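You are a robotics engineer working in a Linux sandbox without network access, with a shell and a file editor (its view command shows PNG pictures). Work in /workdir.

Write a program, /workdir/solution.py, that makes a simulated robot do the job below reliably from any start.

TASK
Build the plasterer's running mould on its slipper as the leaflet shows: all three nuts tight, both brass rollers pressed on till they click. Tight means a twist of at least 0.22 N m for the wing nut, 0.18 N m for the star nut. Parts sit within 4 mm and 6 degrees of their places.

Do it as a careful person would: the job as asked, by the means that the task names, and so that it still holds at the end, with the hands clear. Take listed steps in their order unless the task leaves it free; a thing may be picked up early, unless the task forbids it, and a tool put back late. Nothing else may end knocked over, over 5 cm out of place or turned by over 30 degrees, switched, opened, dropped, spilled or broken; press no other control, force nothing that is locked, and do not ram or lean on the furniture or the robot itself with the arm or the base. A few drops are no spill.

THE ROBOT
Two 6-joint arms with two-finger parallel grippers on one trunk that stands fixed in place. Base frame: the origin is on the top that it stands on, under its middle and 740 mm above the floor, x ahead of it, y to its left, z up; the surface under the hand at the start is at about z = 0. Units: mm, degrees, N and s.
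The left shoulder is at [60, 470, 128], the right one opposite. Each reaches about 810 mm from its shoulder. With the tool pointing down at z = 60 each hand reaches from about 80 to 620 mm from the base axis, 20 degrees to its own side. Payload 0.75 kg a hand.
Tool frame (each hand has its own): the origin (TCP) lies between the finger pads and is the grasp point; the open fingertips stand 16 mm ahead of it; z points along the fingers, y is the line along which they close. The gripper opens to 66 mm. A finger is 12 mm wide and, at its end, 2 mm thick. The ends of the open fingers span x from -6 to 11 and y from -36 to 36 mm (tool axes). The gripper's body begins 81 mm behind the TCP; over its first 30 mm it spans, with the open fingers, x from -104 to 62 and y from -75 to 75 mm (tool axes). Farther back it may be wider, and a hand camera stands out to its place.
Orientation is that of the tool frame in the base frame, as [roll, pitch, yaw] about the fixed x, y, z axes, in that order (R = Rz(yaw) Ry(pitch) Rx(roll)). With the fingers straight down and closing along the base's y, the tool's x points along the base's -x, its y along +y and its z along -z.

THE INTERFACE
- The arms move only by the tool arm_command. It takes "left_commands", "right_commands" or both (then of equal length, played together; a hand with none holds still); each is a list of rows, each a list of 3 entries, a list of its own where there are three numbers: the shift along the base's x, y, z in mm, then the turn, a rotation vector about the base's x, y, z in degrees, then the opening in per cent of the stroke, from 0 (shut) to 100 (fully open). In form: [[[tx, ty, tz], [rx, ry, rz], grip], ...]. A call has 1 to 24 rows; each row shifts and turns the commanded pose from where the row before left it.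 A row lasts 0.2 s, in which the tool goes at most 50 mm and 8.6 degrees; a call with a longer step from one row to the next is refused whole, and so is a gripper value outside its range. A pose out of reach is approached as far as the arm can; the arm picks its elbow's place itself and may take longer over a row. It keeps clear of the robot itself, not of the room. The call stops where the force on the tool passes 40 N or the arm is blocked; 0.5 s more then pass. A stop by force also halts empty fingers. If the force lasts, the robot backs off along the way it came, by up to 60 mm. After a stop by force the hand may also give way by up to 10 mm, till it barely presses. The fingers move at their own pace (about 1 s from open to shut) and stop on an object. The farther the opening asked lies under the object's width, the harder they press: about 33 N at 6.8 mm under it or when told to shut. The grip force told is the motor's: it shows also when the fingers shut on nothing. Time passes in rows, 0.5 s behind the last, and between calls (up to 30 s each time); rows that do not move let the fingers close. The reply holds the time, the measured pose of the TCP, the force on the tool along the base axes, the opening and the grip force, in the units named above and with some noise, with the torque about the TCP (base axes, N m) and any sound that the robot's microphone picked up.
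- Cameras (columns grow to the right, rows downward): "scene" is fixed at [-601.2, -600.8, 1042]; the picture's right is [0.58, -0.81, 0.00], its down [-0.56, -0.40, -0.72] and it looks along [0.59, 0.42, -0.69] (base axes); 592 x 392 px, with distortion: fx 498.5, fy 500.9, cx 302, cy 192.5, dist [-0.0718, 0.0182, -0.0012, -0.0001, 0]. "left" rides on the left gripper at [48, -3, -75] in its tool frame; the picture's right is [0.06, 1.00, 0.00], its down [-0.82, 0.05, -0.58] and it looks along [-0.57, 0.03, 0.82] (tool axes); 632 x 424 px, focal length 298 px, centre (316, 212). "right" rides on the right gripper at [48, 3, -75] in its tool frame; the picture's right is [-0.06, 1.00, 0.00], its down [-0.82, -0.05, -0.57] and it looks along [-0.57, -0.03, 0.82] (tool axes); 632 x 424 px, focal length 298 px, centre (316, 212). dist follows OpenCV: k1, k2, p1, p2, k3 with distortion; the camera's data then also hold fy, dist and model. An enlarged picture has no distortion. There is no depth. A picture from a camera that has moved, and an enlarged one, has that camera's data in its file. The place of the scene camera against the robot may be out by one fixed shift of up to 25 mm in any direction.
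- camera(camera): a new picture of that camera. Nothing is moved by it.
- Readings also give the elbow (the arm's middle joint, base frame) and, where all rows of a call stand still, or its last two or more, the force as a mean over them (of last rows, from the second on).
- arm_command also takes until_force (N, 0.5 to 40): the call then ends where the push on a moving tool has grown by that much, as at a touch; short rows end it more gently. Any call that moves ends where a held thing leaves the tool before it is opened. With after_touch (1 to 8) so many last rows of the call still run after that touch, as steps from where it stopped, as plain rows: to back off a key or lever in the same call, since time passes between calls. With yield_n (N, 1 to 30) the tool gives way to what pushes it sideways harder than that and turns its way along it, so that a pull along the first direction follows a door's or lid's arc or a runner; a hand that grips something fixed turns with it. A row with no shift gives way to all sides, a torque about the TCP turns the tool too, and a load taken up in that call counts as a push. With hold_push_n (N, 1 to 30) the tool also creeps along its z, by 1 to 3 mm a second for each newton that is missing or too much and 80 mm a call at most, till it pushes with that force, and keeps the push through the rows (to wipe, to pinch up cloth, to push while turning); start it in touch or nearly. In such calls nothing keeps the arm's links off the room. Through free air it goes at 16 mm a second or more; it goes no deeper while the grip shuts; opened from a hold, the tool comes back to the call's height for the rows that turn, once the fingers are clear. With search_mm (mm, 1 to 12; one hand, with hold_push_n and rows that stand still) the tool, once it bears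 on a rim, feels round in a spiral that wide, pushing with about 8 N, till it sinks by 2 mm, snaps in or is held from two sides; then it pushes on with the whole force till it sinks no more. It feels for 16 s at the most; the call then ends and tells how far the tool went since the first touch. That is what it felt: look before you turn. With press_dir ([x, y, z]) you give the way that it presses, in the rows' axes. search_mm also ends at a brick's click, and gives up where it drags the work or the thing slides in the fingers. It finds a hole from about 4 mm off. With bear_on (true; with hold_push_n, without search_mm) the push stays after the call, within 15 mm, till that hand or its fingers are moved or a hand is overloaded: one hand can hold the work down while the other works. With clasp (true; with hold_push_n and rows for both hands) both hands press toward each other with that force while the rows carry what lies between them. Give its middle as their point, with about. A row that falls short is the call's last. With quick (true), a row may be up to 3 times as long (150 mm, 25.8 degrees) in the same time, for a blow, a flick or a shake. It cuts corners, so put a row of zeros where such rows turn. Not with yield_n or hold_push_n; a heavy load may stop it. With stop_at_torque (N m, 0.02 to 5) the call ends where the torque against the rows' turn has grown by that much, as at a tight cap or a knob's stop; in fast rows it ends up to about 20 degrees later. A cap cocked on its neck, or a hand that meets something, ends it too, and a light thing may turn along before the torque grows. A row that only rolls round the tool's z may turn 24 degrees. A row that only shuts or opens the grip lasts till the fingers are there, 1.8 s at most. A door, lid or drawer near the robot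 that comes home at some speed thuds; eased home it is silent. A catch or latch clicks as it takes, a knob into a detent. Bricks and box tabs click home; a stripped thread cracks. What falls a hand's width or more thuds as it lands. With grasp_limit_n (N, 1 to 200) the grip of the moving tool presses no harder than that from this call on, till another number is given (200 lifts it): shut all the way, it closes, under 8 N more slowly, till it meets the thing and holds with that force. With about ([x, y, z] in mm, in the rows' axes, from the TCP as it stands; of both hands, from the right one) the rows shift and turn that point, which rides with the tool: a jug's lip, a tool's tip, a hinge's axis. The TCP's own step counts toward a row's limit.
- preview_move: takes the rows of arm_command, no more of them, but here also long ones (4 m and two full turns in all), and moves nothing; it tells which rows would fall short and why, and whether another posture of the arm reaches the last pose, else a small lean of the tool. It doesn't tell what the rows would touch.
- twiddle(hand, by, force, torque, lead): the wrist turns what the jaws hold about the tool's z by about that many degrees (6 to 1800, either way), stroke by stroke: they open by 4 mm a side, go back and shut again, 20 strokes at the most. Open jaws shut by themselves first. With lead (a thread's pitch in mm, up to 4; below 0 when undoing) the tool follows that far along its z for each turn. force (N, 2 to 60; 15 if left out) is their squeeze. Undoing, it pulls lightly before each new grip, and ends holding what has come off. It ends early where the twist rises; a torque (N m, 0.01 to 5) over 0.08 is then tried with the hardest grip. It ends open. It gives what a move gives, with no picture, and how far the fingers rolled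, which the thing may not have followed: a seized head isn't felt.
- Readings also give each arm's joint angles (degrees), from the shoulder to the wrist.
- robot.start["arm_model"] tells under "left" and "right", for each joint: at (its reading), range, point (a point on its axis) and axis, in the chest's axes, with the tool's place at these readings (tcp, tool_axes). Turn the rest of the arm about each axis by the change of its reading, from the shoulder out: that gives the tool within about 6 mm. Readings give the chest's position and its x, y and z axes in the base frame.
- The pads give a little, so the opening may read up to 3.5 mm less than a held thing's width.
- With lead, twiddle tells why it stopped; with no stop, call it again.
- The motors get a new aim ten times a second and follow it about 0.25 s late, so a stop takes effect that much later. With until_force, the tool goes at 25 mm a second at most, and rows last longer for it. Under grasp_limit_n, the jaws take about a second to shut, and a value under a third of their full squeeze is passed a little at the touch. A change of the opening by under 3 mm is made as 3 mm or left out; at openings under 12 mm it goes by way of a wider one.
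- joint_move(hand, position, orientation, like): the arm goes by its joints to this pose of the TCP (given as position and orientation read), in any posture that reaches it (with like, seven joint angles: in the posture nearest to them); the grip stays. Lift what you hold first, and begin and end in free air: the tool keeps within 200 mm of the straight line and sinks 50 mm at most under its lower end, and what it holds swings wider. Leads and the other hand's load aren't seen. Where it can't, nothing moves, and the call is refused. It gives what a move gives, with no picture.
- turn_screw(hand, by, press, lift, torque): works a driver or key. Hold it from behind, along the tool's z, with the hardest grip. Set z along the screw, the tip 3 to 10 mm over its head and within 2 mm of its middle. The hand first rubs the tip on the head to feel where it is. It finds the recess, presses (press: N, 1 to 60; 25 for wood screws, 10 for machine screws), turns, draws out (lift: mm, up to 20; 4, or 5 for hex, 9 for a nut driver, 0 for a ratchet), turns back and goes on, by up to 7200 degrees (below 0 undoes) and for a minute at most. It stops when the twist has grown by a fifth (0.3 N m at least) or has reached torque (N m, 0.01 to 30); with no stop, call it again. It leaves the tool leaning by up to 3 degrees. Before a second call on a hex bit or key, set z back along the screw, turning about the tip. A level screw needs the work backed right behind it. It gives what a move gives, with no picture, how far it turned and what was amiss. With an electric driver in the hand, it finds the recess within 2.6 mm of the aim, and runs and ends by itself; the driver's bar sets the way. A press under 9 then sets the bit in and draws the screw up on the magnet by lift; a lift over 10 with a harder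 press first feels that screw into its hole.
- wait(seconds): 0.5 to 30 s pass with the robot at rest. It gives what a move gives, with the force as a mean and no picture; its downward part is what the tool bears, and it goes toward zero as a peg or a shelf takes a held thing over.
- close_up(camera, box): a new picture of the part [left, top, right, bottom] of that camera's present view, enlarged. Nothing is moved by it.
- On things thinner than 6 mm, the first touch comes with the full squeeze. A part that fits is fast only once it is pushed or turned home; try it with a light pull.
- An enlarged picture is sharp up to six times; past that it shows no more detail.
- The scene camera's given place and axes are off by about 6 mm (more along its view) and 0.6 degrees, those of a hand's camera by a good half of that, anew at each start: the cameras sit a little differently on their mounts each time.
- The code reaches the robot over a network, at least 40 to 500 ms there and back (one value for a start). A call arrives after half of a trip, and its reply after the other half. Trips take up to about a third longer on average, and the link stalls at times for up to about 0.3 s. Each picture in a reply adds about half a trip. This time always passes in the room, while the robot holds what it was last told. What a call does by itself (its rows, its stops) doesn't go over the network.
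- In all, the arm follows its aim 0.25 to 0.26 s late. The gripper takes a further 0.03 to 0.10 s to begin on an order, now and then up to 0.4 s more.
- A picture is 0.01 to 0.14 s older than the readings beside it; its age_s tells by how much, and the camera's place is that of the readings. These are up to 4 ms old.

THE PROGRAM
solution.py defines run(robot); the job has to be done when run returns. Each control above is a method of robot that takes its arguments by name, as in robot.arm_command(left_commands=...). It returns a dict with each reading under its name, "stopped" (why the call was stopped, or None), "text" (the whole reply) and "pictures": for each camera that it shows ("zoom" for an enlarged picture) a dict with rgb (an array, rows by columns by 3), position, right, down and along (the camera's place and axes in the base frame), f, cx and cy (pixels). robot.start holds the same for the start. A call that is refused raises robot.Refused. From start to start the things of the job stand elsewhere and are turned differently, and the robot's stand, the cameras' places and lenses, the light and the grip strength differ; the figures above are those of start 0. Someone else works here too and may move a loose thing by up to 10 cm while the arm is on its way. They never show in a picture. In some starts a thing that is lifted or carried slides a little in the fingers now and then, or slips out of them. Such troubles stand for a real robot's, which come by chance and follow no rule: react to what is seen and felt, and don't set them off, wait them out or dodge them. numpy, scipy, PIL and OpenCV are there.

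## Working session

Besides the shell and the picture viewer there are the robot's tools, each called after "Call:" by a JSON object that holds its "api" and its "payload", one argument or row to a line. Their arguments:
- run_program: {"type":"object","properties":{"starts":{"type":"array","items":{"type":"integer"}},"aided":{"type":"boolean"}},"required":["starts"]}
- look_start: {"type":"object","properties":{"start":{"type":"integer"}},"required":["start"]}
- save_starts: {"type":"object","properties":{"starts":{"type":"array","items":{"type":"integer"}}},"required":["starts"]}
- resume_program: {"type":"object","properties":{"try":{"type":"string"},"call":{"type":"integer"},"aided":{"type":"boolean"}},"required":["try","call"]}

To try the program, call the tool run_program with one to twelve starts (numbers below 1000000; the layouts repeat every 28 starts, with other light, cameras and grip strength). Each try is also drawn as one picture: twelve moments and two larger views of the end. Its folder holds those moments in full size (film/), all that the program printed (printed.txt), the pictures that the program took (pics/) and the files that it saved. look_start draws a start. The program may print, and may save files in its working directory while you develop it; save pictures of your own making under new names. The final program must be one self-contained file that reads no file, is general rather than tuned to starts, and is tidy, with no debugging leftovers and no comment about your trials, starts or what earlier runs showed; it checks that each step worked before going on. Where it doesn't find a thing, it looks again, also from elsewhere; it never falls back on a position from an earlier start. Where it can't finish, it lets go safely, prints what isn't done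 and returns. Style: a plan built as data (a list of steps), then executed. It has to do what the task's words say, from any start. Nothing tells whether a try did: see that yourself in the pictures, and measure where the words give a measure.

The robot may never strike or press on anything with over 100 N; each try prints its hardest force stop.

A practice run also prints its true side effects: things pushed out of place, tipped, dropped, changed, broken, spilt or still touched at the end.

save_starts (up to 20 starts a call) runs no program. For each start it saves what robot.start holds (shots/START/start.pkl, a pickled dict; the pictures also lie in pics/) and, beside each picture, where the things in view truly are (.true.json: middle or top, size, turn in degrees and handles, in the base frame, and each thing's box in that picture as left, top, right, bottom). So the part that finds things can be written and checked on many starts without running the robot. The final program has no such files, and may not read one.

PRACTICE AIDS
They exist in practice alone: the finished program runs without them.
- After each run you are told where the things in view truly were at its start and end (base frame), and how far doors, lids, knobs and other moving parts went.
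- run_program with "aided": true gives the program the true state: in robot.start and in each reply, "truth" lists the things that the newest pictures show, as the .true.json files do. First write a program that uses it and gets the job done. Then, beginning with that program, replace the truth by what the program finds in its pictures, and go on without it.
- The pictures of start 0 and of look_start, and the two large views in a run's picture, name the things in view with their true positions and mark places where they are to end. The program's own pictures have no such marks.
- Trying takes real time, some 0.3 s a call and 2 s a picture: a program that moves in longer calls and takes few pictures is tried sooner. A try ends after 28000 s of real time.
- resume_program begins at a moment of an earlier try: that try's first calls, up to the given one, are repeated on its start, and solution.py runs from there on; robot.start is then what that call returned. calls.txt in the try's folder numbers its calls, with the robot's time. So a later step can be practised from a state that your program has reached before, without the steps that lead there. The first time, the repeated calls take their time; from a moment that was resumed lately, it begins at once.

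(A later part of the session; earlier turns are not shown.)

```bash
cd /workdir && wc -l src/*.py && cat mk.sh && cat src/j_job.py
```

```text
   140 src/a_geom.py
   204 src/b_shapes.py
   224 src/c_sight.py
    90 src/d_belief.py
   217 src/e_arm.py
   228 src/f_cell.py
   296 src/f_scout.py
   348 src/g_hands.py
   352 src/j_job.py
  2099 total
#!/bin/bash
# mk.sh [extra files]: build solution.py from the parts
cd /workdir; cat src/*.py "$@" > solution.py; python3 -m py_compile solution.py && python3 -m pyflakes solution.py 2>/dev/null | head


# ---------------------------------------------------------------- the job

Seat = namedtuple("Seat", "pose entry mouth near_enough turns")
Thread = namedtuple("Thread", "bottom pitch height ahead opening torque")
STOCK_TOP, ROLLER_HOME, HOLD = 146.5, 24.3, 12.0
THREADS = {"wing nut": Thread(bottom=39.0, pitch=1.25, height=20.5, ahead=66, opening=52, torque=0.5),
           "star nut": Thread(bottom=148.0, pitch=1.25, height=33.0, ahead=90, opening=46, torque=0.4)}


def seat_of(kind, sign):
    """Where a part goes on the slipper, on its left (+1) or right (-1); for a nut, where its thread takes."""
    return {"stock": Seat(flat(0, 0, 22), 18.0, (0, 0, -18), 4.0, [0]),
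            "brace": Seat(flat(42, 65.8 * sign, 22, 90 + 90 * sign), 31.0, (0, -41, 0), 4.0, [0]),
            "washer": Seat(flat(42, 107 * sign, 34), 19.0, (0, 0, 0), 10.0, ALL_ROUND),
            "wing nut": Seat(flat(42, 107 * sign, 46.5), 6.5, (0, 0, 0), 3.5, ALL_ROUND),
            "template": Seat(flat(0, 0, 22), 16.5, (12, 0, 123.5), 5.0, [0]),
            "star nut": Seat(flat(12, 0, 155), 7.0, (0, 0, 0), 4.0, ALL_ROUND),
            "roller": Seat(flat(-50, 115 * sign, 26), 8.5, (0, 0, 0), 5.0, ALL_ROUND)}[kind]


class Job(Hands):
    """The steps that the plan is made of."""

    def __init__(self, cell):
        super().__init__(cell)
        self.scout, self.slipper, self.fitted = Scout(cell), cell.one("slipper"), {}

    def loose(self, kind):
        """The parts of a kind that aren't fitted yet."""
        self.scout.find([kind])
        things = [thing for thing in self.cell.all(kind) if thing.known and thing not in self.fitted.values()]
        if not things:
            raise Trouble("the %s can't be found" % kind)
        return things

    def goals(self, kind, arm):
        seat = seat_of(kind, arm.sign)
        return [self.slipper.pose @ seat.pose @ flat(0, 0, 0, a) for a in seat.turns]

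    def rests(self, thing, arm):
        """Free spots in this arm's reach to put a thing down at, the handiest first: (parent, pose)."""
        spots = [(self.slipper, self.slipper.pose @ flat(-10, 76 * arm.sign, 22))]
        if thing.name in SYMMETRY and ("stock", 1) in self.fitted:
            spots = [(self.slipper, self.slipper.pose @ flat(42, 0, STOCK_TOP))]
        spots = [spot for spot in spots if not any(norm((body.pose - spot[1])[:3, 3]) < 20 for body in self.cell.things)]
        others = [body.shape for body in self.cell.things if body.known and body is not thing]
        bench = np.array([(x, y * arm.sign, 0.0) for x in range(200, 381, 30) for y in range(200, 381, 30)])
        bench = bench[gaps(bench, others, 100) > 40 + np.abs(SKINS[thing.name][:, :2]).max()]
        return spots + [(None, pose(spot)) for spot in sorted(bench, key=lambda spot: np.hypot(spot[0] - 280, abs(spot[1]) - 260))[:2]]

    def move_to(self, porters, things, parent, poses, limit):
        """Have one of some arms put one of the things down in one of the poses; gives that thing."""
        for porter in porters:
            chosen = self.choose(porter, things, poses, limit)
            if chosen:
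                log('shift', porter.side, chosen[0].name, poses[0][:3, 3], 'cost', chosen[1].cost, step_of(chosen[1].grip.pose), chosen[1].opening)
                self.grab(porter, *chosen)
                self.put(porter, parent, poses)
                self.confirm(porter, chosen[0], *self.cell.landmarks(chosen[0]))
                return chosen[0]
        return None

    def pass_on(self, arm, things, goals, limit):
        """Have either arm put one of the things where this arm can bring it to one of the goals from."""
        period = SYMMETRY.get(things[0].name, 360)
        for parent, spot in self.rests(things[0], arm):
            rated = {heading: self.moves(arm, things[0], spot @ flat(0, 0, 0, heading), goals, FAIR)
                     for heading in range(0, period, 180 if period == 360 else 30)}
            rated = {heading: moves[0].cost for heading, moves in rated.items() if moves}
            poses = [spot @ flat(0, 0, 0, a) for heading, cost in rated.items() if cost < min(rated.values()) + 0.6
                     for a in range(heading, 360, period)]
            if poses and self.move_to((arm, self.cell.other(arm)), things, parent, poses, limit):
                return True
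        return False

    def open_up(self, things, limit):
        """Bring one of some things that are hard to get at into the open, with the arm on its side."""
        for thing in things:
            arm = self.cell.left if thing.pose[1, 3] > 0 else self.cell.right
            for parent, spot in self.rests(thing, arm)[-2:]:
                poses = [spot @ flat(0, 0, 0, a) for a in ALL_ROUND]
                if self.move_to([arm], [thing], parent, poses, limit) or thing.name == "washer" and self.drag(arm, thing, poses):
                    return True
        return False

    def within_reach(self, kind, arm):
        """Shift parts of a kind about till this arm can bring one to its place; gives it and the move."""
        for _ in range(5):
            things, goals, self.memo = self.loose(kind), self.goals(kind, arm), {}
            for limit in (FAIR, np.inf):
                chosen = self.choose(arm, things, goals, limit)
                if chosen:
                    return chosen
                if kind not in HOLDERS and (self.pass_on(arm, things, goals, limit) or self.open_up(things, limit)):
                    break
            else:
                break
        raise Trouble("the %s hand can't get at the %s" % (arm.side, kind))

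    def touch(self, arm, spot, force):
        """Bear down with the shut fingertips at a tool pose in the slipper's frame."""
        cell, slipper = self.cell, self.slipper
        arm.set_grip(0)
        cell.travel(arm, moved(slipper.pose @ spot, Z * 22))
        arm.pause()
        if self.watch(arm, slipper) is False:
            raise Trouble("the slipper isn't where it was", slipper)
        arm.settle(moved(slipper.pose @ spot, Z * 4), 1.0, FINGERTIPS)
        arm.line(moved(slipper.pose @ spot, -Z * 1.5), free=False)
        return arm.bear(-Z * force)

    def window(self, arm, nut, T, opening):
        """The longest run of readings through which the last joint turns the open hand clear of everything."""
        q, obstacles, runs = arm.joints(T), self.cell.around(arm, nut), [[]]
        for roll in range(-166, 167, 4):
            if (self.cell.room(arm, [np.r_[q[:5], roll]], obstacles, opening, within=10) > (1, 6)).all():
                runs[-1].append(roll)
            else:
                runs.append([])
        run = max(runs, key=len)
        if len(run) * 4 <= SYMMETRY[nut.name] + 8:
            raise Trouble("there is no room to turn the %s" % nut.name)
        return run[0], run[-1]

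    # ---- the steps

    def survey(self, kind, arm):
        self.scout.survey()

    def centre(self, kind, arm):
        """Draw the slipper to where each arm reaches its own half and both reach the middle."""
        cell, slipper = self.cell, self.slipper
        others = [body.shape for body in cell.things if body.known and body is not slipper] + [TRUNK]
        rated = []
        for x in range(196, 217, 4):
            for y in range(-20, 17, 4):
                for heading in (-6, -3, 0, 3, 6):
                    goal = flat(x, y, 0, heading)
                    points = np.vstack([at(blend(slipper.pose, goal, share), SKINS[kind][::3]) for share in (0.5, 1)])
                    cost = ((x - 208) / 8) ** 2 + ((y + 3) / 10) ** 2 + (heading / 4) ** 2
                    rated.append((cost + (16 - gaps(points, others, 16).min()) ** 2 / 12, len(rated), goal))
        goal = min(rated)[2]
        log('centre', step_of(goal), min(rated)[0])
        off = step_of(inv(goal) @ slipper.pose)
        if norm(off[:2]) < 6 and abs(off[5]) < 3:
            return
        for hand in (arm, cell.other(arm)):
            chosen = self.choose(hand, [slipper], [goal])
            if chosen:
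                break
        else:
            raise Trouble("neither hand can get at the slipper")
        self.take(hand, *chosen)
        for _ in range(2):
            hand.line(self.tool_for(hand, goal), pace=8, free=False)
            hand.pause()
            slipper.loosen((1, 1, 0.3, 0.3, 0.3, 4))
            cell.look(hand, [slipper])
        self.let_go(hand, None, flat(*slipper.pose[:2, 3], 0, heading_of(slipper.pose)), (2, 2, 0.1, 0.05, 0.05, 2))
        self.lift(hand, 40)
        self.confirm(hand, slipper)
        log('slipper', step_of(slipper.pose))
        if norm(step_of(inv(goal) @ slipper.pose)[[0, 1, 5]] / (8, 10, 5)) > 1:
            raise Trouble("the slipper isn't in the middle")

    def hand_over(self, kind, arm):
        """Put a part where this arm can take it, unless one is there already."""
        self.within_reach(kind, arm)

    def fit(self, kind, arm):
        """Put a part in its place on this arm's side."""
        slipper, seat = self.slipper, seat_of(kind, arm.sign)
        if arm.load is None:
            thing, move = self.within_reach(kind, arm)
            log('move', kind, 'cost', move.cost, step_of(move.grip.pose), move.opening)
            self.grab(arm, thing, move)
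        thing = arm.load
        local = self.put(arm, slipper, self.goals(kind, arm), seat.entry, seat.mouth, seat.near_enough)
        slipper.loosen((0.5, 0.5, 0, 0, 0, 0.3))
        self.confirm(arm, thing, slipper)
        off = step_of(inv(local) @ thing.local)
        log('seated', kind, off)
        if norm(off[:2]) > 2.5 or abs(off[2]) > (4.5 if kind in SYMMETRY else 3) or norm(off[3:5]) > 5:
            raise Trouble("the %s doesn't sit right" % kind)
        thing.put(slipper, slipper.pose @ local @ flat(0, 0, 0, off[5] * (kind in THREADS)), (0.3, 0.3, 0.3, 0.2, 0.2, 0.5))
        self.fitted[kind, arm.sign] = thing

    def tighten(self, kind, arm):
        """Screw a nut down stroke by stroke and draw it tight, while the other hand holds the slipper."""
        cell, slipper, helper = self.cell, self.slipper, self.cell.other(arm)
        nut, thread = self.fitted[kind, arm.sign], THREADS[kind]
        self.touch(helper, flat(-12, 105 * helper.sign, 22) @ pinch(cornered(0, 25), 90 * helper.sign, 25), HOLD)

        def grip(height):
            return slipper.pose @ pose(np.r_[nut.local[:2, 3], height + thread.height], downward(heading_of(nut.local) + thread.ahead))

        def start():
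            T = grip(nut.local[2, 3])
            roll = arm.joints(T)[5]
            return T @ flat(0, 0, 0, least + (roll - least) % SYMMETRY[kind] - roll)

        least, most = self.window(arm, nut, grip(thread.bottom), thread.opening)
        log('window', least, most)
        arm.set_grip(thread.opening)
        cell.travel(arm, moved(start(), Z * 25))
        arm.pause()
        self.watch(arm, nut, slipper)
        arm.settle(moved(start(), Z * 15), 1.0)
        snug, twist = False, 0.0
        for stroke in range(30):
            arm.settle(start(), 1.2, tries=3)
            arm.bear(0 * Z)
            arm.set_grip(0)
            before = arm.q[5]
            log('stroke', stroke, 'grip', arm.opening, 'q6 %.0f' % before, 'nut', nut.local[:3, 3], 'S', step_of(slipper.pose)[[0, 1, 5]])
            if not snug and arm.roll(most - arm.q[5], 12, stop_at_torque=0.12)["stopped"]:
                snug = True
                helper.bear(-Z * HOLD)
            if snug:
                arm.bear(-4 * Z)
            while snug and twist < thread.torque and arm.q[5] < most:
                arm.roll(4)
                twist = arm.pause(2)[arm.side + "_torque"][2]
                log('   q6 %.0f twist %.2f' % (arm.q[5], twist), arm.opening)
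            turned = arm.q[5] - before
            nut.local = moved(nut.local @ flat(0, 0, 0, -turned), -Z * thread.pitch * turned / 360)
            nut.loosen((0, 0, 0.2, 0, 0, 5 + 10 * snug))
            slipper.loosen((0.7, 0.7, 0, 0, 0, 0.3))
            arm.bear(0 * Z)
            arm.set_grip(thread.opening)
            if twist >= thread.torque:
                break
            arm.roll(arm.joints(start())[5] - arm.q[5])
            cell.look(arm, [slipper, nut], at(nut.pose, SKINS[kind]), {slipper: NUDGED, nut: (0, 0, 1, 0, 0, 25)})
            snug = snug and twist > 0.1
            if abs(arm.joints(start())[5] - arm.q[5]) > 20:
                arm.roll(arm.joints(start())[5] - arm.q[5])
        self.lift(arm, 35)
        self.lift(helper, 35)
        nut.loosen((0, 0, 1, 0, 0, 0))
        self.watch(arm, nut, slipper)
        log('tight', kind, twist, nut.local[:3, 3])
        if twist < thread.torque or nut.local[2, 3] > thread.bottom + 2.5:
            raise Trouble("the %s isn't tight" % kind)

    def press(self, kind, arm):
        """Press a roller home on its pin with the fingertips."""
        roller, slipper = self.fitted[kind, arm.sign], self.slipper
        top = flat(*roller.local[:2, 3], roller.local[2, 3] + 18)
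        rated = [(grip.cost + self.strain(arm, T) + self.crowding(arm, T, 0, roller, 22), k, top @ grip.pose)
                 for k, grip in enumerate(grips(0, 0, range(0, 360, 30), (-10, -5, 0, 5, 10)))
                 for T in [slipper.pose @ top @ grip.pose]]
        log('press', min(rated)[:2])
        heard = self.touch(arm, min(rated)[2], 4)["text"]
        for force in (8, 12, 16, 20, 25, 30):
            if "snap" not in heard and "click" not in heard:
                heard = arm.bear(-Z * force)["text"] + arm.pause(2)["text"]
                log('  force', force, at(inv(slipper.pose) @ arm.pose, FINGERTIPS), "snap" in heard)
        self.lift(arm, 30)
        roller.loosen((0, 0, 3, 0, 0, 0))
        self.confirm(arm, roller, slipper)
        log('pressed', step_of(roller.local))
        if "snap" not in heard and "click" not in heard and roller.local[2, 3] > ROLLER_HOME:
            raise Trouble("the roller doesn't click home")

    def clear(self, kind, arm):
        """Take both hands away from the work."""
        for hand in (arm, self.cell.other(arm)):
            self.cell.park(hand)

    # ---- when a step fails

    def recover(self, lost, keep):
        """Ease off, rise clear and look for what was lost. A load is put down unless it is to be kept."""
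        for thing in lost:
            self.scout.lose(thing)
        for arm in self.cell.arms:
            if arm.pose[2, 3] < 230:
                arm.bear(0 * Z)
                if arm.load is self.slipper:
                    self.let_go(arm, None, self.slipper.pose, NUDGED)
                if arm.load is None and arm.grip == 0 and arm.opening > 1:
                    arm.set_grip(min(arm.opening + 9, OPEN))
                self.lift(arm, max(110 - arm.pose[2, 3], 35))
        self.scout.find({thing.name for thing in lost})
        for arm in self.cell.arms:
            thing = arm.load
            if thing is not None and not keep(arm):
                if thing.name in HOLDERS:
                    holder, seat = self.cell.one(HOLDERS[thing.name][0]), seat_of(thing.name, 1)
                    self.put(arm, holder, [holder.pose], seat.entry, seat.mouth, seat.near_enough)
                else:
                    parent, spot = self.rests(thing, arm)[-1]
                    self.put(arm, parent, [spot @ flat(0, 0, 0, a) for a in ALL_ROUND])

    def attempt(self, action, kind, side):
        """Do a step of the plan, trying again after a trouble; tells whether it got done."""
        arm, lost = getattr(self.cell, side), None
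        for tries in range(6):
            self.memo = {}
            try:
                if lost is not None:
                    self.recover(lost, lambda hand: action == "fit" and hand is arm and tries % 2)
                if action != "survey":
                    self.loose("slipper")
                getattr(self, action)(kind, arm)
                return True
            except (Trouble, self.cell.robot.Refused) as trouble:
                print("%s %s (%s): %s" % (action, kind, side, trouble))
                log('TROUBLE', trouble)
                lost = getattr(trouble, "lost", ())
        for last in (lambda: self.recover(lost, lambda hand: False), lambda: self.clear(kind, arm)):
            try:
                last()
            except (Trouble, self.cell.robot.Refused) as trouble:
                print("while stopping:", trouble)
        return False


PLAN = [
    ("survey", "things", "left"),
    ("centre", "slipper", "left"),
    ("hand_over", "brace", "left"),
    ("fit", "stock", "left"),
    ("fit", "brace", "right"),
    ("fit", "brace", "left"),
    ("fit", "washer", "right"),
    ("fit", "washer", "left"),
    ("fit", "wing nut", "right"),
    ("tighten", "wing nut", "right"),
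    ("fit", "wing nut", "left"),
    ("tighten", "wing nut", "left"),
    ("fit", "template", "left"),
    ("fit", "star nut", "left"),
    ("tighten", "star nut", "left"),
    ("fit", "roller", "left"),
    ("press", "roller", "left"),
    ("fit", "roller", "right"),
    ("press", "roller", "right"),
    ("clear", "hands", "right"),
]


def run(robot):
    job = Job(Cell(robot))
    for done, step in enumerate(PLAN):
        if not job.attempt(*step):
            print("Not done:", "; ".join("%s %s (%s)" % left for left in PLAN[done:]))
            return
    print("The running mould is built.")
```

```bash
cd /workdir && cat devhooks.py && cat exp2.py && cat dry.py && cat lg.sh
```

```text
# ================================================================ development only
import pickle, time, sys, os, traceback
from PIL import Image
np.set_printoptions(precision=2, suppress=True, linewidth=200)
LOGF = open('log.txt', 'w')
STATE = dict(calls=0, pic=0, time=0.0, truth=None, fits=[])
def log(*a):
    print('[%d %.0fs]' % (STATE['calls'], STATE['time']), *a, file=LOGF, flush=True)
class Counted:
    def __init__(s, r): s.r = r; s.start = r.start; s.Refused = r.Refused
    def __getattr__(s, n):
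        f = getattr(s.r, n)
        def g(**k):
            STATE['calls'] += 1
            t0 = time.time(); r = f(**k); STATE['in_' + n] = STATE.get('in_' + n, 0) + time.time() - t0; STATE['time'] = r.get('time', STATE['time'])
            if r.get('truth'): STATE['truth'] = r['truth']
            if r.get('pictures'): STATE['pic'] = STATE['calls']; STATE['raw'] = list(r['pictures'].values())[0]
            extra = {a: b for a, b in k.items() if 'commands' not in a}
            if n not in ('camera', 'close_up', 'preview_move'):
                lines = [l for l in r['text'].split('\n') if l and not l.startswith(('left_', 'right_', 'left joints', 'right joints', 'time', 'chest', 'truth', 'stops so far', 'stopped in'))]
                if r['stopped'] or lines or (extra and n != 'wait'): log(n, extra, 'stopped:', r['stopped'], ' | '.join(lines)[:400])
            if n == 'preview_move' and 'short' in r['text']: log('preview', r['text'][:60])
            return r
        return g
_measure = Cell.measure
def measure(self, picture, arm, thing, *a, **k):
    found, spread = _measure(self, picture, arm, thing, *a, **k)
    if found is not None and not k:
        log('  fit', STATE['pic'], arm.side, thing.name, 'q %.2f n %d' % (found.quality, found.count), 'step', found.step, 'sd', np.sqrt(np.diag(spread)))
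        others = self.around(arm, thing) + ([] if thing is arm.fingers else [arm.fingers.shape])
        T = thing.pose @ nudge(found.step)
        o = Outline(picture, arm.camera.pose, (thing.solids, T), others, 5)
        os.makedirs('ov', exist_ok=True)
        if not hasattr(picture, 'ov'): picture.ov = picture.rgb.copy()
        if len(o.points):
            off, w = find_edges(picture, o, 3)
            for p, a, b in zip(o.pixels, off, w):
                cv2.circle(picture.ov, tuple(int(v) for v in np.round(p * 8)), 7, (0, 255, 255) if b > .25 and abs(a) < 1.2 else (255, 0, 255), -1, cv2.LINE_AA, 3)
        Image.fromarray(picture.ov).save('ov/%04d_%s.jpg' % (STATE['pic'], arm.side), quality=88)
        STATE['fits'].append(dict(pic=STATE['pic'], side=arm.side, kind=thing.name, T=T, cam=arm.camera.pose, q=found.quality, opening=arm.opening, tool=arm.pose,
                                  others=[(t.name, t.pose) for t in self.things if t.known and t is not thing], arm2=(self.other(arm).opening, self.other(arm).links(self.other(arm).q))))
    return found, spread
Cell.measure = measure
_follow = Arm.follow
def follow(self, path, pace=30.0, free=True, **o):
    q0, a0, sag = self.q.copy(), self.aim.copy(), self.doubt.copy()
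    r = _follow(self, path, pace, free, **o)
    STATE.setdefault('moves', []).append(dict(call=STATE['calls'], side=self.side, q0=q0, a0=a0, sag=sag, path=np.array(path), aim=self.aim.copy(), q=self.q.copy(), free=free, load=self.load and self.load.name, stopped=r['stopped'], force=r[self.side + '_force']))
    return r
Arm.follow = follow
def from_truth(cell, truth):
    used = []
    def place(kind, T, sd=(3, 3, .1, .05, .05, 1.5)):
        t = [t for t in cell.all(kind) if t not in used][0]; used.append(t); t.put(None, T, sd)
    place('tray', flat(40, -300), (1, 1, .1, .05, .05, .3)); place('socket', flat(215, 195, 22), (1, 1, .1, .05, .05, .3)); place('hanger', flat(175, 315, 14), (1, 1, .1, .05, .05, .3))
    place('stock', flat(215, 195, 22), (1, 1, .5, .5, .3, .5)); place('template', flat(175, 315, 14), (1, 1, .5, .5, .5, 1))
    for t in truth:
        n = t['name']; x, y, z = t['centre']; h = t['yaw'] + 90
        for kind in ('slipper', 'brace', 'roller', 'leaflet'):
            if kind in n: place(kind, flat(x, y, 0, h), (1, 1, .1, .05, .05, .7))
        if 'star' in n: place('star nut', flat(x, y, 0, h), (1, 1, .1, .05, .05, 3))
        if 'wing' in n: place('wing nut', flat(x, y, 8, h), (1, 1, .1, .05, .05, 2))
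        if 'washer' in n:
            peg = np.array([12, -260 if y > -300 else -340]); d = unit(np.r_[peg - (x, y), 0.])
            place('washer', pose((x, y, z - .5), turn(np.cross(d, Z) * t['tilt'])) @ pose((0, 0, -2.5)), (1, 1, .5, .05 + t['tilt'] / 8, .05 + t['tilt'] / 8, .1))
def checkpoint(obj, name):
    cell = obj if isinstance(obj, Cell) else obj.cell
    r = cell.robot; cell.robot = None
    pickle.dump((obj, STATE['calls']), open('ck_%04d.pkl' % STATE['calls'], 'wb')); cell.robot = r
    log('CHECKPOINT', name)
def restore(robot, path):
    obj, STATE['calls'] = pickle.load(open(path, 'rb'))
    cell = obj if isinstance(obj, Cell) else obj.cell
    cell.robot = robot
    for t in cell.things: t.solids = SHAPES[t.name]
    for t in cell.belief.members:
        if 'known' in t.__dict__: t.placed = t.__dict__.pop('known')
    for a in cell.arms: a.fingers.solids = finger_shape(a.opening)
    return obj
def finish():
    log({k: round(v) for k, v in STATE.items() if k.startswith('in_')}, 'cpu', round(time.process_time()))
    pickle.dump(STATE['fits'], open('fits.pkl', 'wb')); pickle.dump(STATE.get('moves'), open('moves.pkl', 'wb'))
_m = sys.modules['devmod'] = type(sys)('devmod')
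for _k, _v in list(globals().items()):
    if isinstance(_v, type) and _v.__module__ == __name__: _v.__module__ = 'devmod'; setattr(_m, _k, _v)
def show(c,A,name,pts=None):
    p=A.snap(None if pts is None else c.frame(A,pts)); Image.fromarray(p.rgb).save('v_%04d_%s.jpg'%(STATE['calls'],name))
def run(robot):
    robot=Counted(robot);t0=time.time()
    if robot.start['time']>0:
        J=restore(robot,open('/workdir/resume.txt').read().strip());c=J.cell
    else:
        c=Cell(robot);from_truth(c,robot.start['truth']);J=Job(c);J.n=0;S=J.slipper
        for A in c.arms:
            c.go_and_see(A,at(S.pose,[[0,100*A.sign,22]]),260,slopes=(55,70),liking=lambda r:-r[0])
            c.look(A,[S]+[t for t in c.things if t is not S and t.name!='leaflet']);c.park(A)
    try:
        while J.n<len(PLAN):
            name,kind,side=PLAN[J.n];log('STEP',J.n,name,kind,side,'real %.0f'%(time.time()-t0))
            if J.n not in SKIP: getattr(J,name)(kind,getattr(c,side))
            J.n+=1;checkpoint(J,J.n)
        for A in c.arms: c.park(A)
    except Exception: log(traceback.format_exc());print(traceback.format_exc()[-300:])
    finish();print('step',J.n,'real',time.time()-t0)
SKIP=(8,10)
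# dry run of the plan with an ideal robot and no pictures: dry.py layout... (>=100: random layouts)
exec(open('off.py').read())
import time,traceback,copy
src=open('/workdir/devhooks.py').read();exec(src[src.index('def from_truth'):src.index('def checkpoint')],globals())
V=os.environ.get('V')
def log(*a):
    if V or a[0] in('move','shift','drag','TROUBLE','press','window'):
        if a[0]=='move': OUT.append('%s %.1f'%(a[1][:4],a[3]))
        elif a[0]=='shift': OUT.append('[%s %s>%d,%d,%d %.1f]'%(a[1][0],a[2][:4],*a[3],a[5]))
        elif a[0]=='drag': OUT.append('[DRAG %d,%d>%d,%d>%d,%d %.0f %.1f]'%(*a[1][:2],*a[2][:2],*a[3][:2],a[4],a[5]))
        elif a[0]=='TROUBLE': OUT.append('!!%s'%a[1])
        elif a[0]=='press': OUT.append('press %.1f'%a[1][0])
        elif a[0]=='window': OUT.append('w%d'%(a[2]-a[1]))
        if V: print(*a)
class Refused(Exception): pass
LIM=float(os.environ.get('LIM',5.5))
Cell.reaches=lambda s,a,T: a.spare(a.joints(T),a.opening)>LIM
Cell.look=lambda s,arm,things,points=None,slacks={}: {t:True for t in things if t.known}
Cell.fit=lambda *a,**k: True
Scout.find=lambda *a,**k: None
Scout.survey=lambda s: [s.cell.park(a) for a in s.cell.arms]
def follow(s,path,pace=30,free=True,**o):
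    s.q=np.array(path[-1]);s.aim=s.q.copy();s.read=forward(s.shoulder,s.q)[0];return dict(stopped=None,text='snap')
Arm.follow=follow
Arm.pause=lambda s,*a,**k: {'stopped':None,'text':'',s.side+'_torque':[0,0,.6]}
def set_grip(s,w,**k):
    s.grip=w;s.opening=w or getattr(s,'expect',0);s.expect=0;s.fingers.solids=finger_shape(s.opening)
Arm.set_grip=set_grip
def roll(s,by,rate=0,**k):
    s.follow([s.q+np.eye(6)[5]*(2 if k else by)]);return dict(stopped=True)
Arm.roll=roll
_ap=Hands.approach
def ap(s,arm,thing,local,opening):
    _ap(s,arm,thing,local,opening);arm.expect=[g.width for g in GRIPS[thing.name] if g.pose is local][0] if opening else 0
Hands.approach=ap
_t=Job.tighten
def tighten(s,kind,arm):
    n=s.fitted[kind,arm.sign];n.local[2,3]=THREADS[kind].bottom;_t(s,kind,arm)
Job.tighten=tighten
TR=[json.load(open(f'/workdir/shots/{s}/pics/000_scene.true.json'))['things'] for s in range(14)]
for s in range(14):
    for k in ('left','right'):
        for t in json.load(open(f'/workdir/shots/{s}/pics/000_{k}.true.json'))['things']:
            if not any(u['name']==t['name'] and u['centre']==t['centre'] for u in TR[s]): TR[s].append(t)
    if sum('washer' in t['name'] for t in TR[s])<2: TR[s].append(dict(name='washer',centre=[12,-340,21],yaw=0,tilt=0))
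print=lambda *a,_p=print,**k: None if len(a)==1 and not V else _p(*a,**k)
def layout(s):
    class Rb: start=pickle.load(open(f'/workdir/shots/0/start.pkl','rb'))
    Rb.Refused=Refused
    r=np.random.default_rng(s)
    while True:
        c=Cell(Rb)
        if s<100: from_truth(c,TR[s]);return c
        d=[]
        for names in (('slipper',),('leaflet',),('brace',),('washer',),('wing',),('roller',),('star',)):
            d+=[copy.deepcopy(t) for t in TR[r.integers(14)] if any(n in t['name'] for n in names)]
        for t in d:
            if 'washer' in t['name']:
                if t['centre'][2]<20:
                    peg=np.array([12,-260 if t['centre'][1]>-300 else -340]);v=np.array(t['centre'][:2])-peg;a=r.uniform(0,6.28)
                    if norm(v)<24: t['centre'][:2]=list(peg+norm(v)*np.array([np.cos(a),np.sin(a)]))
            elif 'leaflet' not in t['name'] and 'slipper' not in t['name']:
                t['centre'][:2]=list(np.array(t['centre'][:2])+r.normal(size=2)*(4 if 'wing' in t['name'] else 12));t['yaw']+=r.normal()*8
        from_truth(c,d)
        ok=all(gaps(at(t.pose,SKINS[t.name])+Z*.5*0,[u.shape for u in c.things if u.known and u is not t and (u.name!='tray' or t.name not in MIRRORING)]+[TRUNK],10).min()>(1 if t.name in MIRRORING else 8)
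               for t in c.things if t.known and t.name in PAIRED+('star nut','slipper'))
        if ok: return c
if __name__=='__main__':
  for s in map(int,sys.argv[1:]):
    OUT=[];t0=time.time();c=layout(s);J=Job(c)
    for t in c.things:
        if not t.known: OUT.append('nt:'+t.name)
    try:
        for n,step in enumerate(PLAN):
            if V: print('STEP',step)
            if not J.attempt(*step): OUT.append('FAILED %s'%(step,));break
    except Exception: OUT.append(traceback.format_exc())
    print(s,'%.0fs'%(time.time()-t0),' '.join(OUT),flush=True)
#!/bin/bash
# lg.sh run [all]: the log without the good fits
python3 - "$@" <<'P'
import sys,re
import numpy as np
for l in open('/workdir/runs/%s/log.txt'%sys.argv[1]):
    m=re.match(r'\[(\d+).*fit \d+ (\w+) (.*) q ([\d.]+) n (\d+) step \[(.*?)\] sd \[(.*?)\]',l)
    if m and len(sys.argv)<3:
        st=np.array(m[6].split(),float);sd=np.array(m[7].split(),float)
        if float(m[4])>=.7 and (np.abs(st)<2.5*sd+.15).all(): continue
    print(re.sub(r' +',' ',l.rstrip())[:200])
P
```

```bash
cd /workdir && cat src/a_geom.py src/b_shapes.py
```

```text
from collections import namedtuple
from operator import itemgetter

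import cv2
import numpy as np
from scipy.linalg import block_diag
from scipy.spatial.transform import Rotation

X, Y, Z = np.eye(3)
first = itemgetter(0)


# ---------------------------------------------------------------- geometry

def turn(vector):
    """Rotation matrix of a rotation vector in degrees."""
    return cv2.Rodrigues(np.radians(np.array(vector, float)))[0]


def turn_of(matrix):
    """Rotation vector in degrees of a rotation matrix."""
    return Rotation.from_matrix(matrix).as_rotvec(degrees=True)


def pose(place=(0, 0, 0), axes=None):
    T = np.eye(4)
    T[:3, 3] = place
    if axes is not None:
        T[:3, :3] = axes
    return T


def flat(x, y, z=0.0, heading=0.0):
    """An upright pose."""
    return pose((x, y, z), turn(Z * heading))


def inv(T):
    return pose(-T[:3, :3].T @ T[:3, 3], T[:3, :3].T)


def at(T, points):
    return np.asarray(points, float) @ T[:3, :3].T + T[:3, 3]


def moved(T, shift):
    return pose(T[:3, 3] + shift, T[:3, :3])


def nudge(step):
    """The pose of six numbers: a shift in mm and a turn in degrees."""
    return pose(step[:3], turn(step[3:]))


def step_of(T):
    return np.r_[T[:3, 3], turn_of(T[:3, :3])]


def blend(A, B, share):
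    return pose(A[:3, 3] + share * (B[:3, 3] - A[:3, 3]),
                turn(share * turn_of(B[:3, :3] @ A[:3, :3].T)) @ A[:3, :3])


def norm(v):
    return float(np.linalg.norm(v))


def unit(v):
    return v / np.maximum(np.linalg.norm(v, axis=-1, keepdims=True), 1e-9)


def wrap(angle, period=360.0):
    return (angle + period / 2) % period - period / 2


def bearing(v):
    return float(np.degrees(np.arctan2(v[1], v[0])))


def heading_of(T):
    return bearing(T[:3, 1]) - 90


def tilt_of(T):
    return float(np.degrees(np.arccos(np.clip(abs(T[2, 2]), 0, 1))))


def downward(heading, lean=0.0, roll=0.0):
    """Tool axes with the fingers down and the camera looking along the heading.
    A positive lean swings the fingertips back, towards the camera's side."""
    return turn(Z * heading) @ turn(X * roll) @ turn(Y * (lean + 180))


def twists(T):
    """Base-frame twists (about the origin, in radians) of the six small steps of a frame."""
    R = T[:3, :3]
    G = np.zeros((6, 6))
    G[:3, :3] = R
    G[3:, 3:] = np.radians(R)
    G[:3, 3:] = np.cross(T[:3, 3], G[3:, 3:].T).T
    return G


# ---------------------------------------------------------------- the arms' kinematics

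UPPER_ARM = np.array([60.0, 0.0, 300.0])
FOREARM, HAND_LENGTH = 300.0, 199.7
JOINT_LOW = np.array([-76.4, -98.0, 20.0, -170.0, 8.0, -171.0])
JOINT_HIGH = np.array([76.4, 66.0, 174.0, 170.0, 123.0, 171.0])


def forward(shoulder, q):
    """The tool's pose, and each joint's point and axis."""
    R1 = turn(Z * q[0])
    elbow = shoulder + R1 @ turn(Y * q[1]) @ UPPER_ARM
    R3 = R1 @ turn(Y * (q[1] + q[2] - 90))
    wrist = elbow + R3[:, 0] * FOREARM
    R5 = R3 @ turn(X * q[3]) @ turn(Y * q[4])
    T = pose(wrist + R5[:, 0] * HAND_LENGTH, R5 @ turn(X * q[5]) @ turn(Y * 90))
    points = np.array([shoulder, shoulder, elbow, wrist, wrist, wrist])
    axes = np.array([Z, R1[:, 1], R1[:, 1], R3[:, 0], R5[:, 1], R5[:, 0]])
    return T, points, axes


def inverse(shoulder, T):
    """The joint angles of a tool pose; out of reach, the arm is stretched towards it."""
    w = T[:3, 3] - T[:3, 2] * HAND_LENGTH - shoulder
    swing, far, upper = bearing(w), norm(w), norm(UPPER_ARM)
    inner = np.degrees(np.arccos(np.clip((upper ** 2 + far ** 2 - FOREARM ** 2) / (2 * upper * far), -1, 1)))
    bend = np.degrees(np.arccos(np.clip((far ** 2 - upper ** 2 - FOREARM ** 2) / (2 * upper * FOREARM), -1, 1)))
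    crank = bearing(UPPER_ARM[[2, 0]])
    lift, elbow = bearing((w[2], norm(w[:2]))) - inner - crank, bend + crank
    M = (turn(Z * swing) @ turn(Y * (lift + elbow - 90))).T @ T[:3, :3] @ turn(Y * -90)
    pitch = np.degrees(np.arccos(np.clip(M[0, 0], -1, 1)))
    return np.array([swing, lift, elbow, bearing((-M[2, 0], M[1, 0])), pitch, bearing((M[0, 2], M[0, 1]))])


def joint_room(q):
    """Degrees left to the nearest joint limit."""
    return float(min((q - JOINT_LOW).min(), (JOINT_HIGH - q).min()))


# ---------------------------------------------------------------- the things' shapes

BENCH, WOOD, PALE, STEEL, ZINC, GREEN, BRASS, BLACK, HOLE, ROBOT, PAPER, GLINT = range(12)
BLUNT, SHARP, LIDS = range(3)


class Solid:
    """A convex solid between two rings of corners. It shows no edges, all, or only those of its lids."""

    def __init__(self, low, high, stuff, sharp=SHARP):
        low, high = np.array(low, float), np.array(high, float)
        n = len(low)
        self.corners = np.vstack([low, high])
        self.stuff, self.sharp = stuff, sharp
        self.middle = self.corners.mean(0)
        self.low, self.high = self.corners.min(0), self.corners.max(0)
        self.radius = np.linalg.norm(self.corners - self.middle, axis=1).max()
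        low2, high2 = np.roll(low, -1, 0), np.roll(high, -1, 0)
        normals = unit(np.vstack([np.cross(low, low2).sum(0), np.cross(high, high2).sum(0),
                                  np.cross(high2 - low, high - low2)]))
        spots = np.vstack([low.mean(0), high.mean(0), (low + low2 + high + high2) / 4])
        self.normals = normals * np.sign(((spots - self.middle) * normals).sum(1))[:, None]
        self.offsets = (self.normals * spots).sum(1)
        i = np.arange(n)
        j = (i + 1) % n
        self.ends = np.vstack([np.c_[i, j], np.c_[i + n, j + n], np.c_[j, j + n]])
        self.faces = np.vstack([np.c_[0 * i, i + 2], np.c_[0 * i + 1, i + 2], np.c_[i + 2, j + 2]])
        self.creased = (self.normals[self.faces[:, 0]] * self.normals[self.faces[:, 1]]).sum(1) < 0.6

    def hit(self, eye, rays):
        """How far along each ray it is met (inf where missed), and on which face."""
        towards = rays @ self.normals.T
        towards[np.abs(towards) < 1e-9] = 1e-9
        t = (self.offsets - self.normals @ eye) / towards
        entering = np.where(towards < 0, t, -np.inf)
        face, near = entering.argmax(1), entering.max(1)
        met = (near < np.where(towards > 0, t, np.inf).min(1)) & (near > 0)
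        return np.where(met, near, np.inf), face


def prism(outline, axis, low, high, stuff, sharp=SHARP):
    return Solid(np.insert(np.array(outline, float), axis, low, 1),
                 np.insert(np.array(outline, float), axis, high, 1), stuff, sharp)


def box(xs, ys, zs, stuff, sharp=SHARP):
    return prism([(xs[0], ys[0]), (xs[1], ys[0]), (xs[1], ys[1]), (xs[0], ys[1])], 2, *zs, stuff, sharp)


def post(x, y, zs, radius, stuff, top_radius=None, sides=20, sharp=SHARP):
    a = np.arange(sides) * 2 * np.pi / sides
    ring = np.c_[np.cos(a), np.sin(a), 0 * a] * (1 + 3.3 / sides ** 2)
    return Solid(ring * radius + (x, y, zs[0]), ring * (top_radius or radius) + (x, y, zs[1]), stuff, sharp)


def disc(x, y, z, radius, stuff=HOLE):
    """A patch on a face: a dark hole, or bare metal that glints."""
    return post(x, y, (z - 0.02, z + 0.02), radius, stuff, sharp=LIDS)


def pin(x, y, zs, radius, stuff, chamfer=1.3):
    neck = zs[1] - chamfer
    return [post(x, y, (zs[0], neck), radius, stuff, sharp=BLUNT),
            post(x, y, (neck, zs[1]), radius, stuff, radius - chamfer, sharp=BLUNT),
            disc(x, y, zs[1], radius - chamfer, GLINT if stuff == STEEL else stuff)]


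def profile(levels, back, ys, stuff):
    """A plate with a straight back edge; levels are (z, x) points up its moulded front edge."""
    return [prism([(x0, z0), (back, z0), (back, z1), (x1, z1)], 1, *ys, stuff)
            for (z0, x0), (z1, x1) in zip(levels, levels[1:]) if z1 > z0]


def slipper_shape(L=140, W=58, H=22, mx=25.4, my=9.4, mc=0, sx=42, sy=107, sr=4, sh=53, dy=43.8, dr=4, dh=38, px=-50,
                  py=115, pr=4, ph=34.5):
    solids = [box((-W, W), (-L, L), (0, H), WOOD), box((mc - mx, mc + mx), (-my, my), (H - 0.02, H + 0.02), HOLE, LIDS)]
    for s in (1, -1):
        solids += pin(sx, s * sy, (H, sh), sr, STEEL, 0.95) + pin(sx, s * dy, (H, dh), dr, PALE)
        solids += pin(px, s * py, (H, ph), pr, STEEL)
    return solids


def stock_shape(L=55, T=9, H=124.5, sx=12, sr=3.0, sh=140, tx=25, td=18, a=17.2, b=-36, c=27.5, d=82.3, e=102.3):
    levels = [(0, -L), (a, -L), (a, b), (c, b), (29, -26), (36, -14), (48, -5), (61, -1), (d, 0), (d, -14),
              (93, -17), (101, -27), (e, -37), (e, -L), (H, -L)]
    return (profile(levels, L, (-T, T), WOOD) + [box((-tx, tx), (-T, T), (2 - td, 0), WOOD), box((2 - tx, tx - 2), (2 - T, T - 2), (-td, 2 - td), WOOD, BLUNT)]
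            + pin(sx, 0, (H, sh), sr, STEEL, 0.9))


def template_shape(f=-55, k=26, y0=-12, y1=-9.5, z0=0, H=126, tb=-30, th=149, fx=-4, fy=9, hx=12, hr=4, d=79.7, e=99.5,
                   ft=2.5):
    levels = [(z0, f), (16, f), (16, -40), (26, -40), (28, -28), (34, -17), (46, -8), (60, -4), (d, -3), (d, -17),
              (91, -21), (98, -29), (e, -39), (e, f), (H, f)]
    return (profile(levels, k, (y0, y1), ZINC) + [box((f, tb), (y0, y1), (H, th), ZINC),
            box((fx, k), (y1, fy), (H - ft, H), ZINC), disc(hx, 0, H, hr)])


def brace_shape(L=56, W=14, F=11.6, T=7.9, H=95, U=42.5, a=-15.6, b=3.6, c=68, d=94.9, h1=22.1, h2=-41.1, hr=4.5):
    return [box((-W, W), (-L, L), (0, F), WOOD), box((-T, T), (U, L), (F, H), WOOD),
            prism([(a, F), (b, F), (U, c), (U, d)], 0, -T, T, WOOD), disc(0, h1, F, hr), disc(0, h2, F, hr)]


def washer_shape(r=11.25, h=5, hr=5.0):
    return [post(0, 0, (0, h), r, STEEL, sides=24, sharp=LIDS), disc(0, 0, h, hr, GLINT), disc(0, 0, 0, hr, GLINT)]


def wing_shape(r=7.5, h=11.2, hr=4.2, t=1.8, w=20.6, top=22.5, a=13, b=18.5, c=18.2, d=14.4, e=9, f=3):
    outline = np.array([(6.5, f), (12, f + 1.5), (18, e), (w, d), (w, c), (b, top), (a, top - .6), (6.5, h)])
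    return [post(0, 0, (0, h), r, STEEL, sharp=LIDS), disc(0, 0, h, hr, GLINT)] + [
        prism(outline * (s, 1), 0, -t, t, STEEL) for s in (1, -1)]


def star_shape(r=7.5, h=17.4, top=27.5, c=11.25, l=5.75, core=14.35):
    lobes = [post(c * np.cos(a), c * np.sin(a), (h, top), l, BLACK, sides=14) for a in np.radians(np.arange(0, 360, 60))]
    return lobes + [post(0, 0, (0, h), r, BLACK), post(0, 0, (h, top), core, BLACK)]


def roller_shape(r=12, h=15.5, top=18, tr=5):
    return [post(0, 0, (0, h), r, BRASS, sides=28), post(0, 0, (h, top), r, BRASS, tr, sides=28)]


def tray_shape(W=60, L=75, H=8, px=-28, py=40, pr=7.5, ph=18, qr=3, qh=24):
    solids = [box((-W, W), (-L, L), (0, H), GREEN)]
    for s in (1, -1):
        solids += [post(px, s * py, (H, ph), pr, GREEN, sharp=BLUNT)] + pin(px, s * py, (ph, qh), qr, STEEL)
    return solids


def socket_shape():
    """The block that the stock stands in, in the stock's frame."""
    return [box((-60, 60), (-30, 30), (-22, 0), GREEN)]


def hanger_shape():
    """The stand that the template hangs on, in the template's frame."""
    return [box((-30, 50), (-30, 30), (-14, -6), GREEN), box((-60, 32.6), (-22, -6), (-14, -1.5), GREEN),
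            box((-4, 26), (-9, 9), (-6, 123.5), GREEN)] + pin(12, 0, (123.5, 133), 2.7, STEEL)


def leaflet_shape():
    return [prism([(-96, 0), (-93, 0), (60, 263), (57, 265)], 1, -210, 210, PAPER),
            prism([(-93, 0), (96, 0), (60, 263)], 1, -205, 205, PAPER, BLUNT)]


def trunk_shape():
    solids = [post(0, 0, (0, 80), 48, ROBOT, sides=12, sharp=BLUNT), post(-8, 0, (80, 700), 28, ROBOT, sides=8, sharp=BLUNT)]
    for y in (470, -470):
        solids += [post(60, y, (0, 14), 104, ROBOT, sides=8, sharp=BLUNT),
                   post(60, y, (14, 150), 58, ROBOT, sides=12, sharp=BLUNT),
                   box((-125, 0), (y - 45, y + 45), (0, 75), ROBOT, BLUNT)]
    return solids


def finger_shape(opening):
    """Both fingers in the tool's frame."""
    solids = []
    for side in (1, -1):
        rings = [[(x, side * (opening / 2 + y), z) for x, y in ((x0, y0), (x1, y0), (x1, y1), (x0, y1))]
                 for x0, x1, y0, y1, z in ((-1.84, 8.15, 0, 1.37, 15.5), (-20.2, 18.35, 5.1, 23.5, -35),
                                           (-24, 27, 4, 27, -43), (-28, 30, 4, 28, -58), (-22, 22, 4, 24, -78))]
        solids += [Solid(a, b, ROBOT, BLUNT if k else SHARP) for k, (a, b) in enumerate(zip(rings, rings[1:]))]
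    return solids


HAND = [box((-30, 30), (-75, 75), (-104, -78), ROBOT, BLUNT), box((28, 63), (-18, 18), (-100, -66), ROBOT, BLUNT),
        prism([(-30, -112), (-72, -92), (-104, -104), (-98, -142), (-30, -140)], 1, -24, 24, ROBOT, BLUNT),
        box((-30, 30), (-30, 30), (-225, -104), ROBOT, BLUNT)]
LINK = [box((-25, 320), (-27, 27), (-27, 27), ROBOT, BLUNT)]


def skin(solids, spacing):
    """Points all over the surfaces of some solids."""
    def divide(a, b):
        return np.linspace(a, b, int(np.linalg.norm(b - a, axis=-1).max() / spacing) + 2)

    points = []
    for solid in solids:
        rings = solid.corners.reshape(2, -1, 3)
        rims = np.concatenate([divide(rings[:, k - 1], rings[:, k])[1:] for k in range(rings.shape[1])])
        middles = rings.mean(1)
        points += [divide(rims[:, 0], rims[:, 1])] + [divide(rims[:, k], 0 * rims[:, k] + middles[k]) for k in (0, 1)]
    points = np.vstack([p.reshape(-1, 3) for p in points])
    return points[np.unique(np.floor(points / (0.5 * spacing)), axis=0, return_index=True)[1]]


def gaps(points, bodies, within):
    """Each point's distance from the nearest of some (solids, pose) bodies, as far as it is within that much."""
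    gap = np.full(len(points), float(within))
    for solids, T in bodies:
        local = (points - T[:3, 3]) @ T[:3, :3]
        low, high = np.array([solid.low for solid in solids]), np.array([solid.high for solid in solids])
        close = np.flatnonzero(((local > low.min(0) - within) & (local < high.max(0) + within)).all(1))
        if not len(close):
            continue
        local = local[close]
        for k in np.flatnonzero(((local.max(0) > low - within) & (local.min(0) < high + within)).all(1)):
            boxed = np.sqrt((np.maximum(np.maximum(low[k] - local, local - high[k]), 0) ** 2).sum(1))
            near = np.flatnonzero(boxed < within)
            if len(near) and solids[k].stuff not in (HOLE, GLINT):
                planes = (local[near] @ solids[k].normals.T - solids[k].offsets).max(1)
                gap[close[near]] = np.minimum(gap[close[near]], np.where(planes > 0, np.maximum(planes, boxed[near]), planes))
    return gap
```

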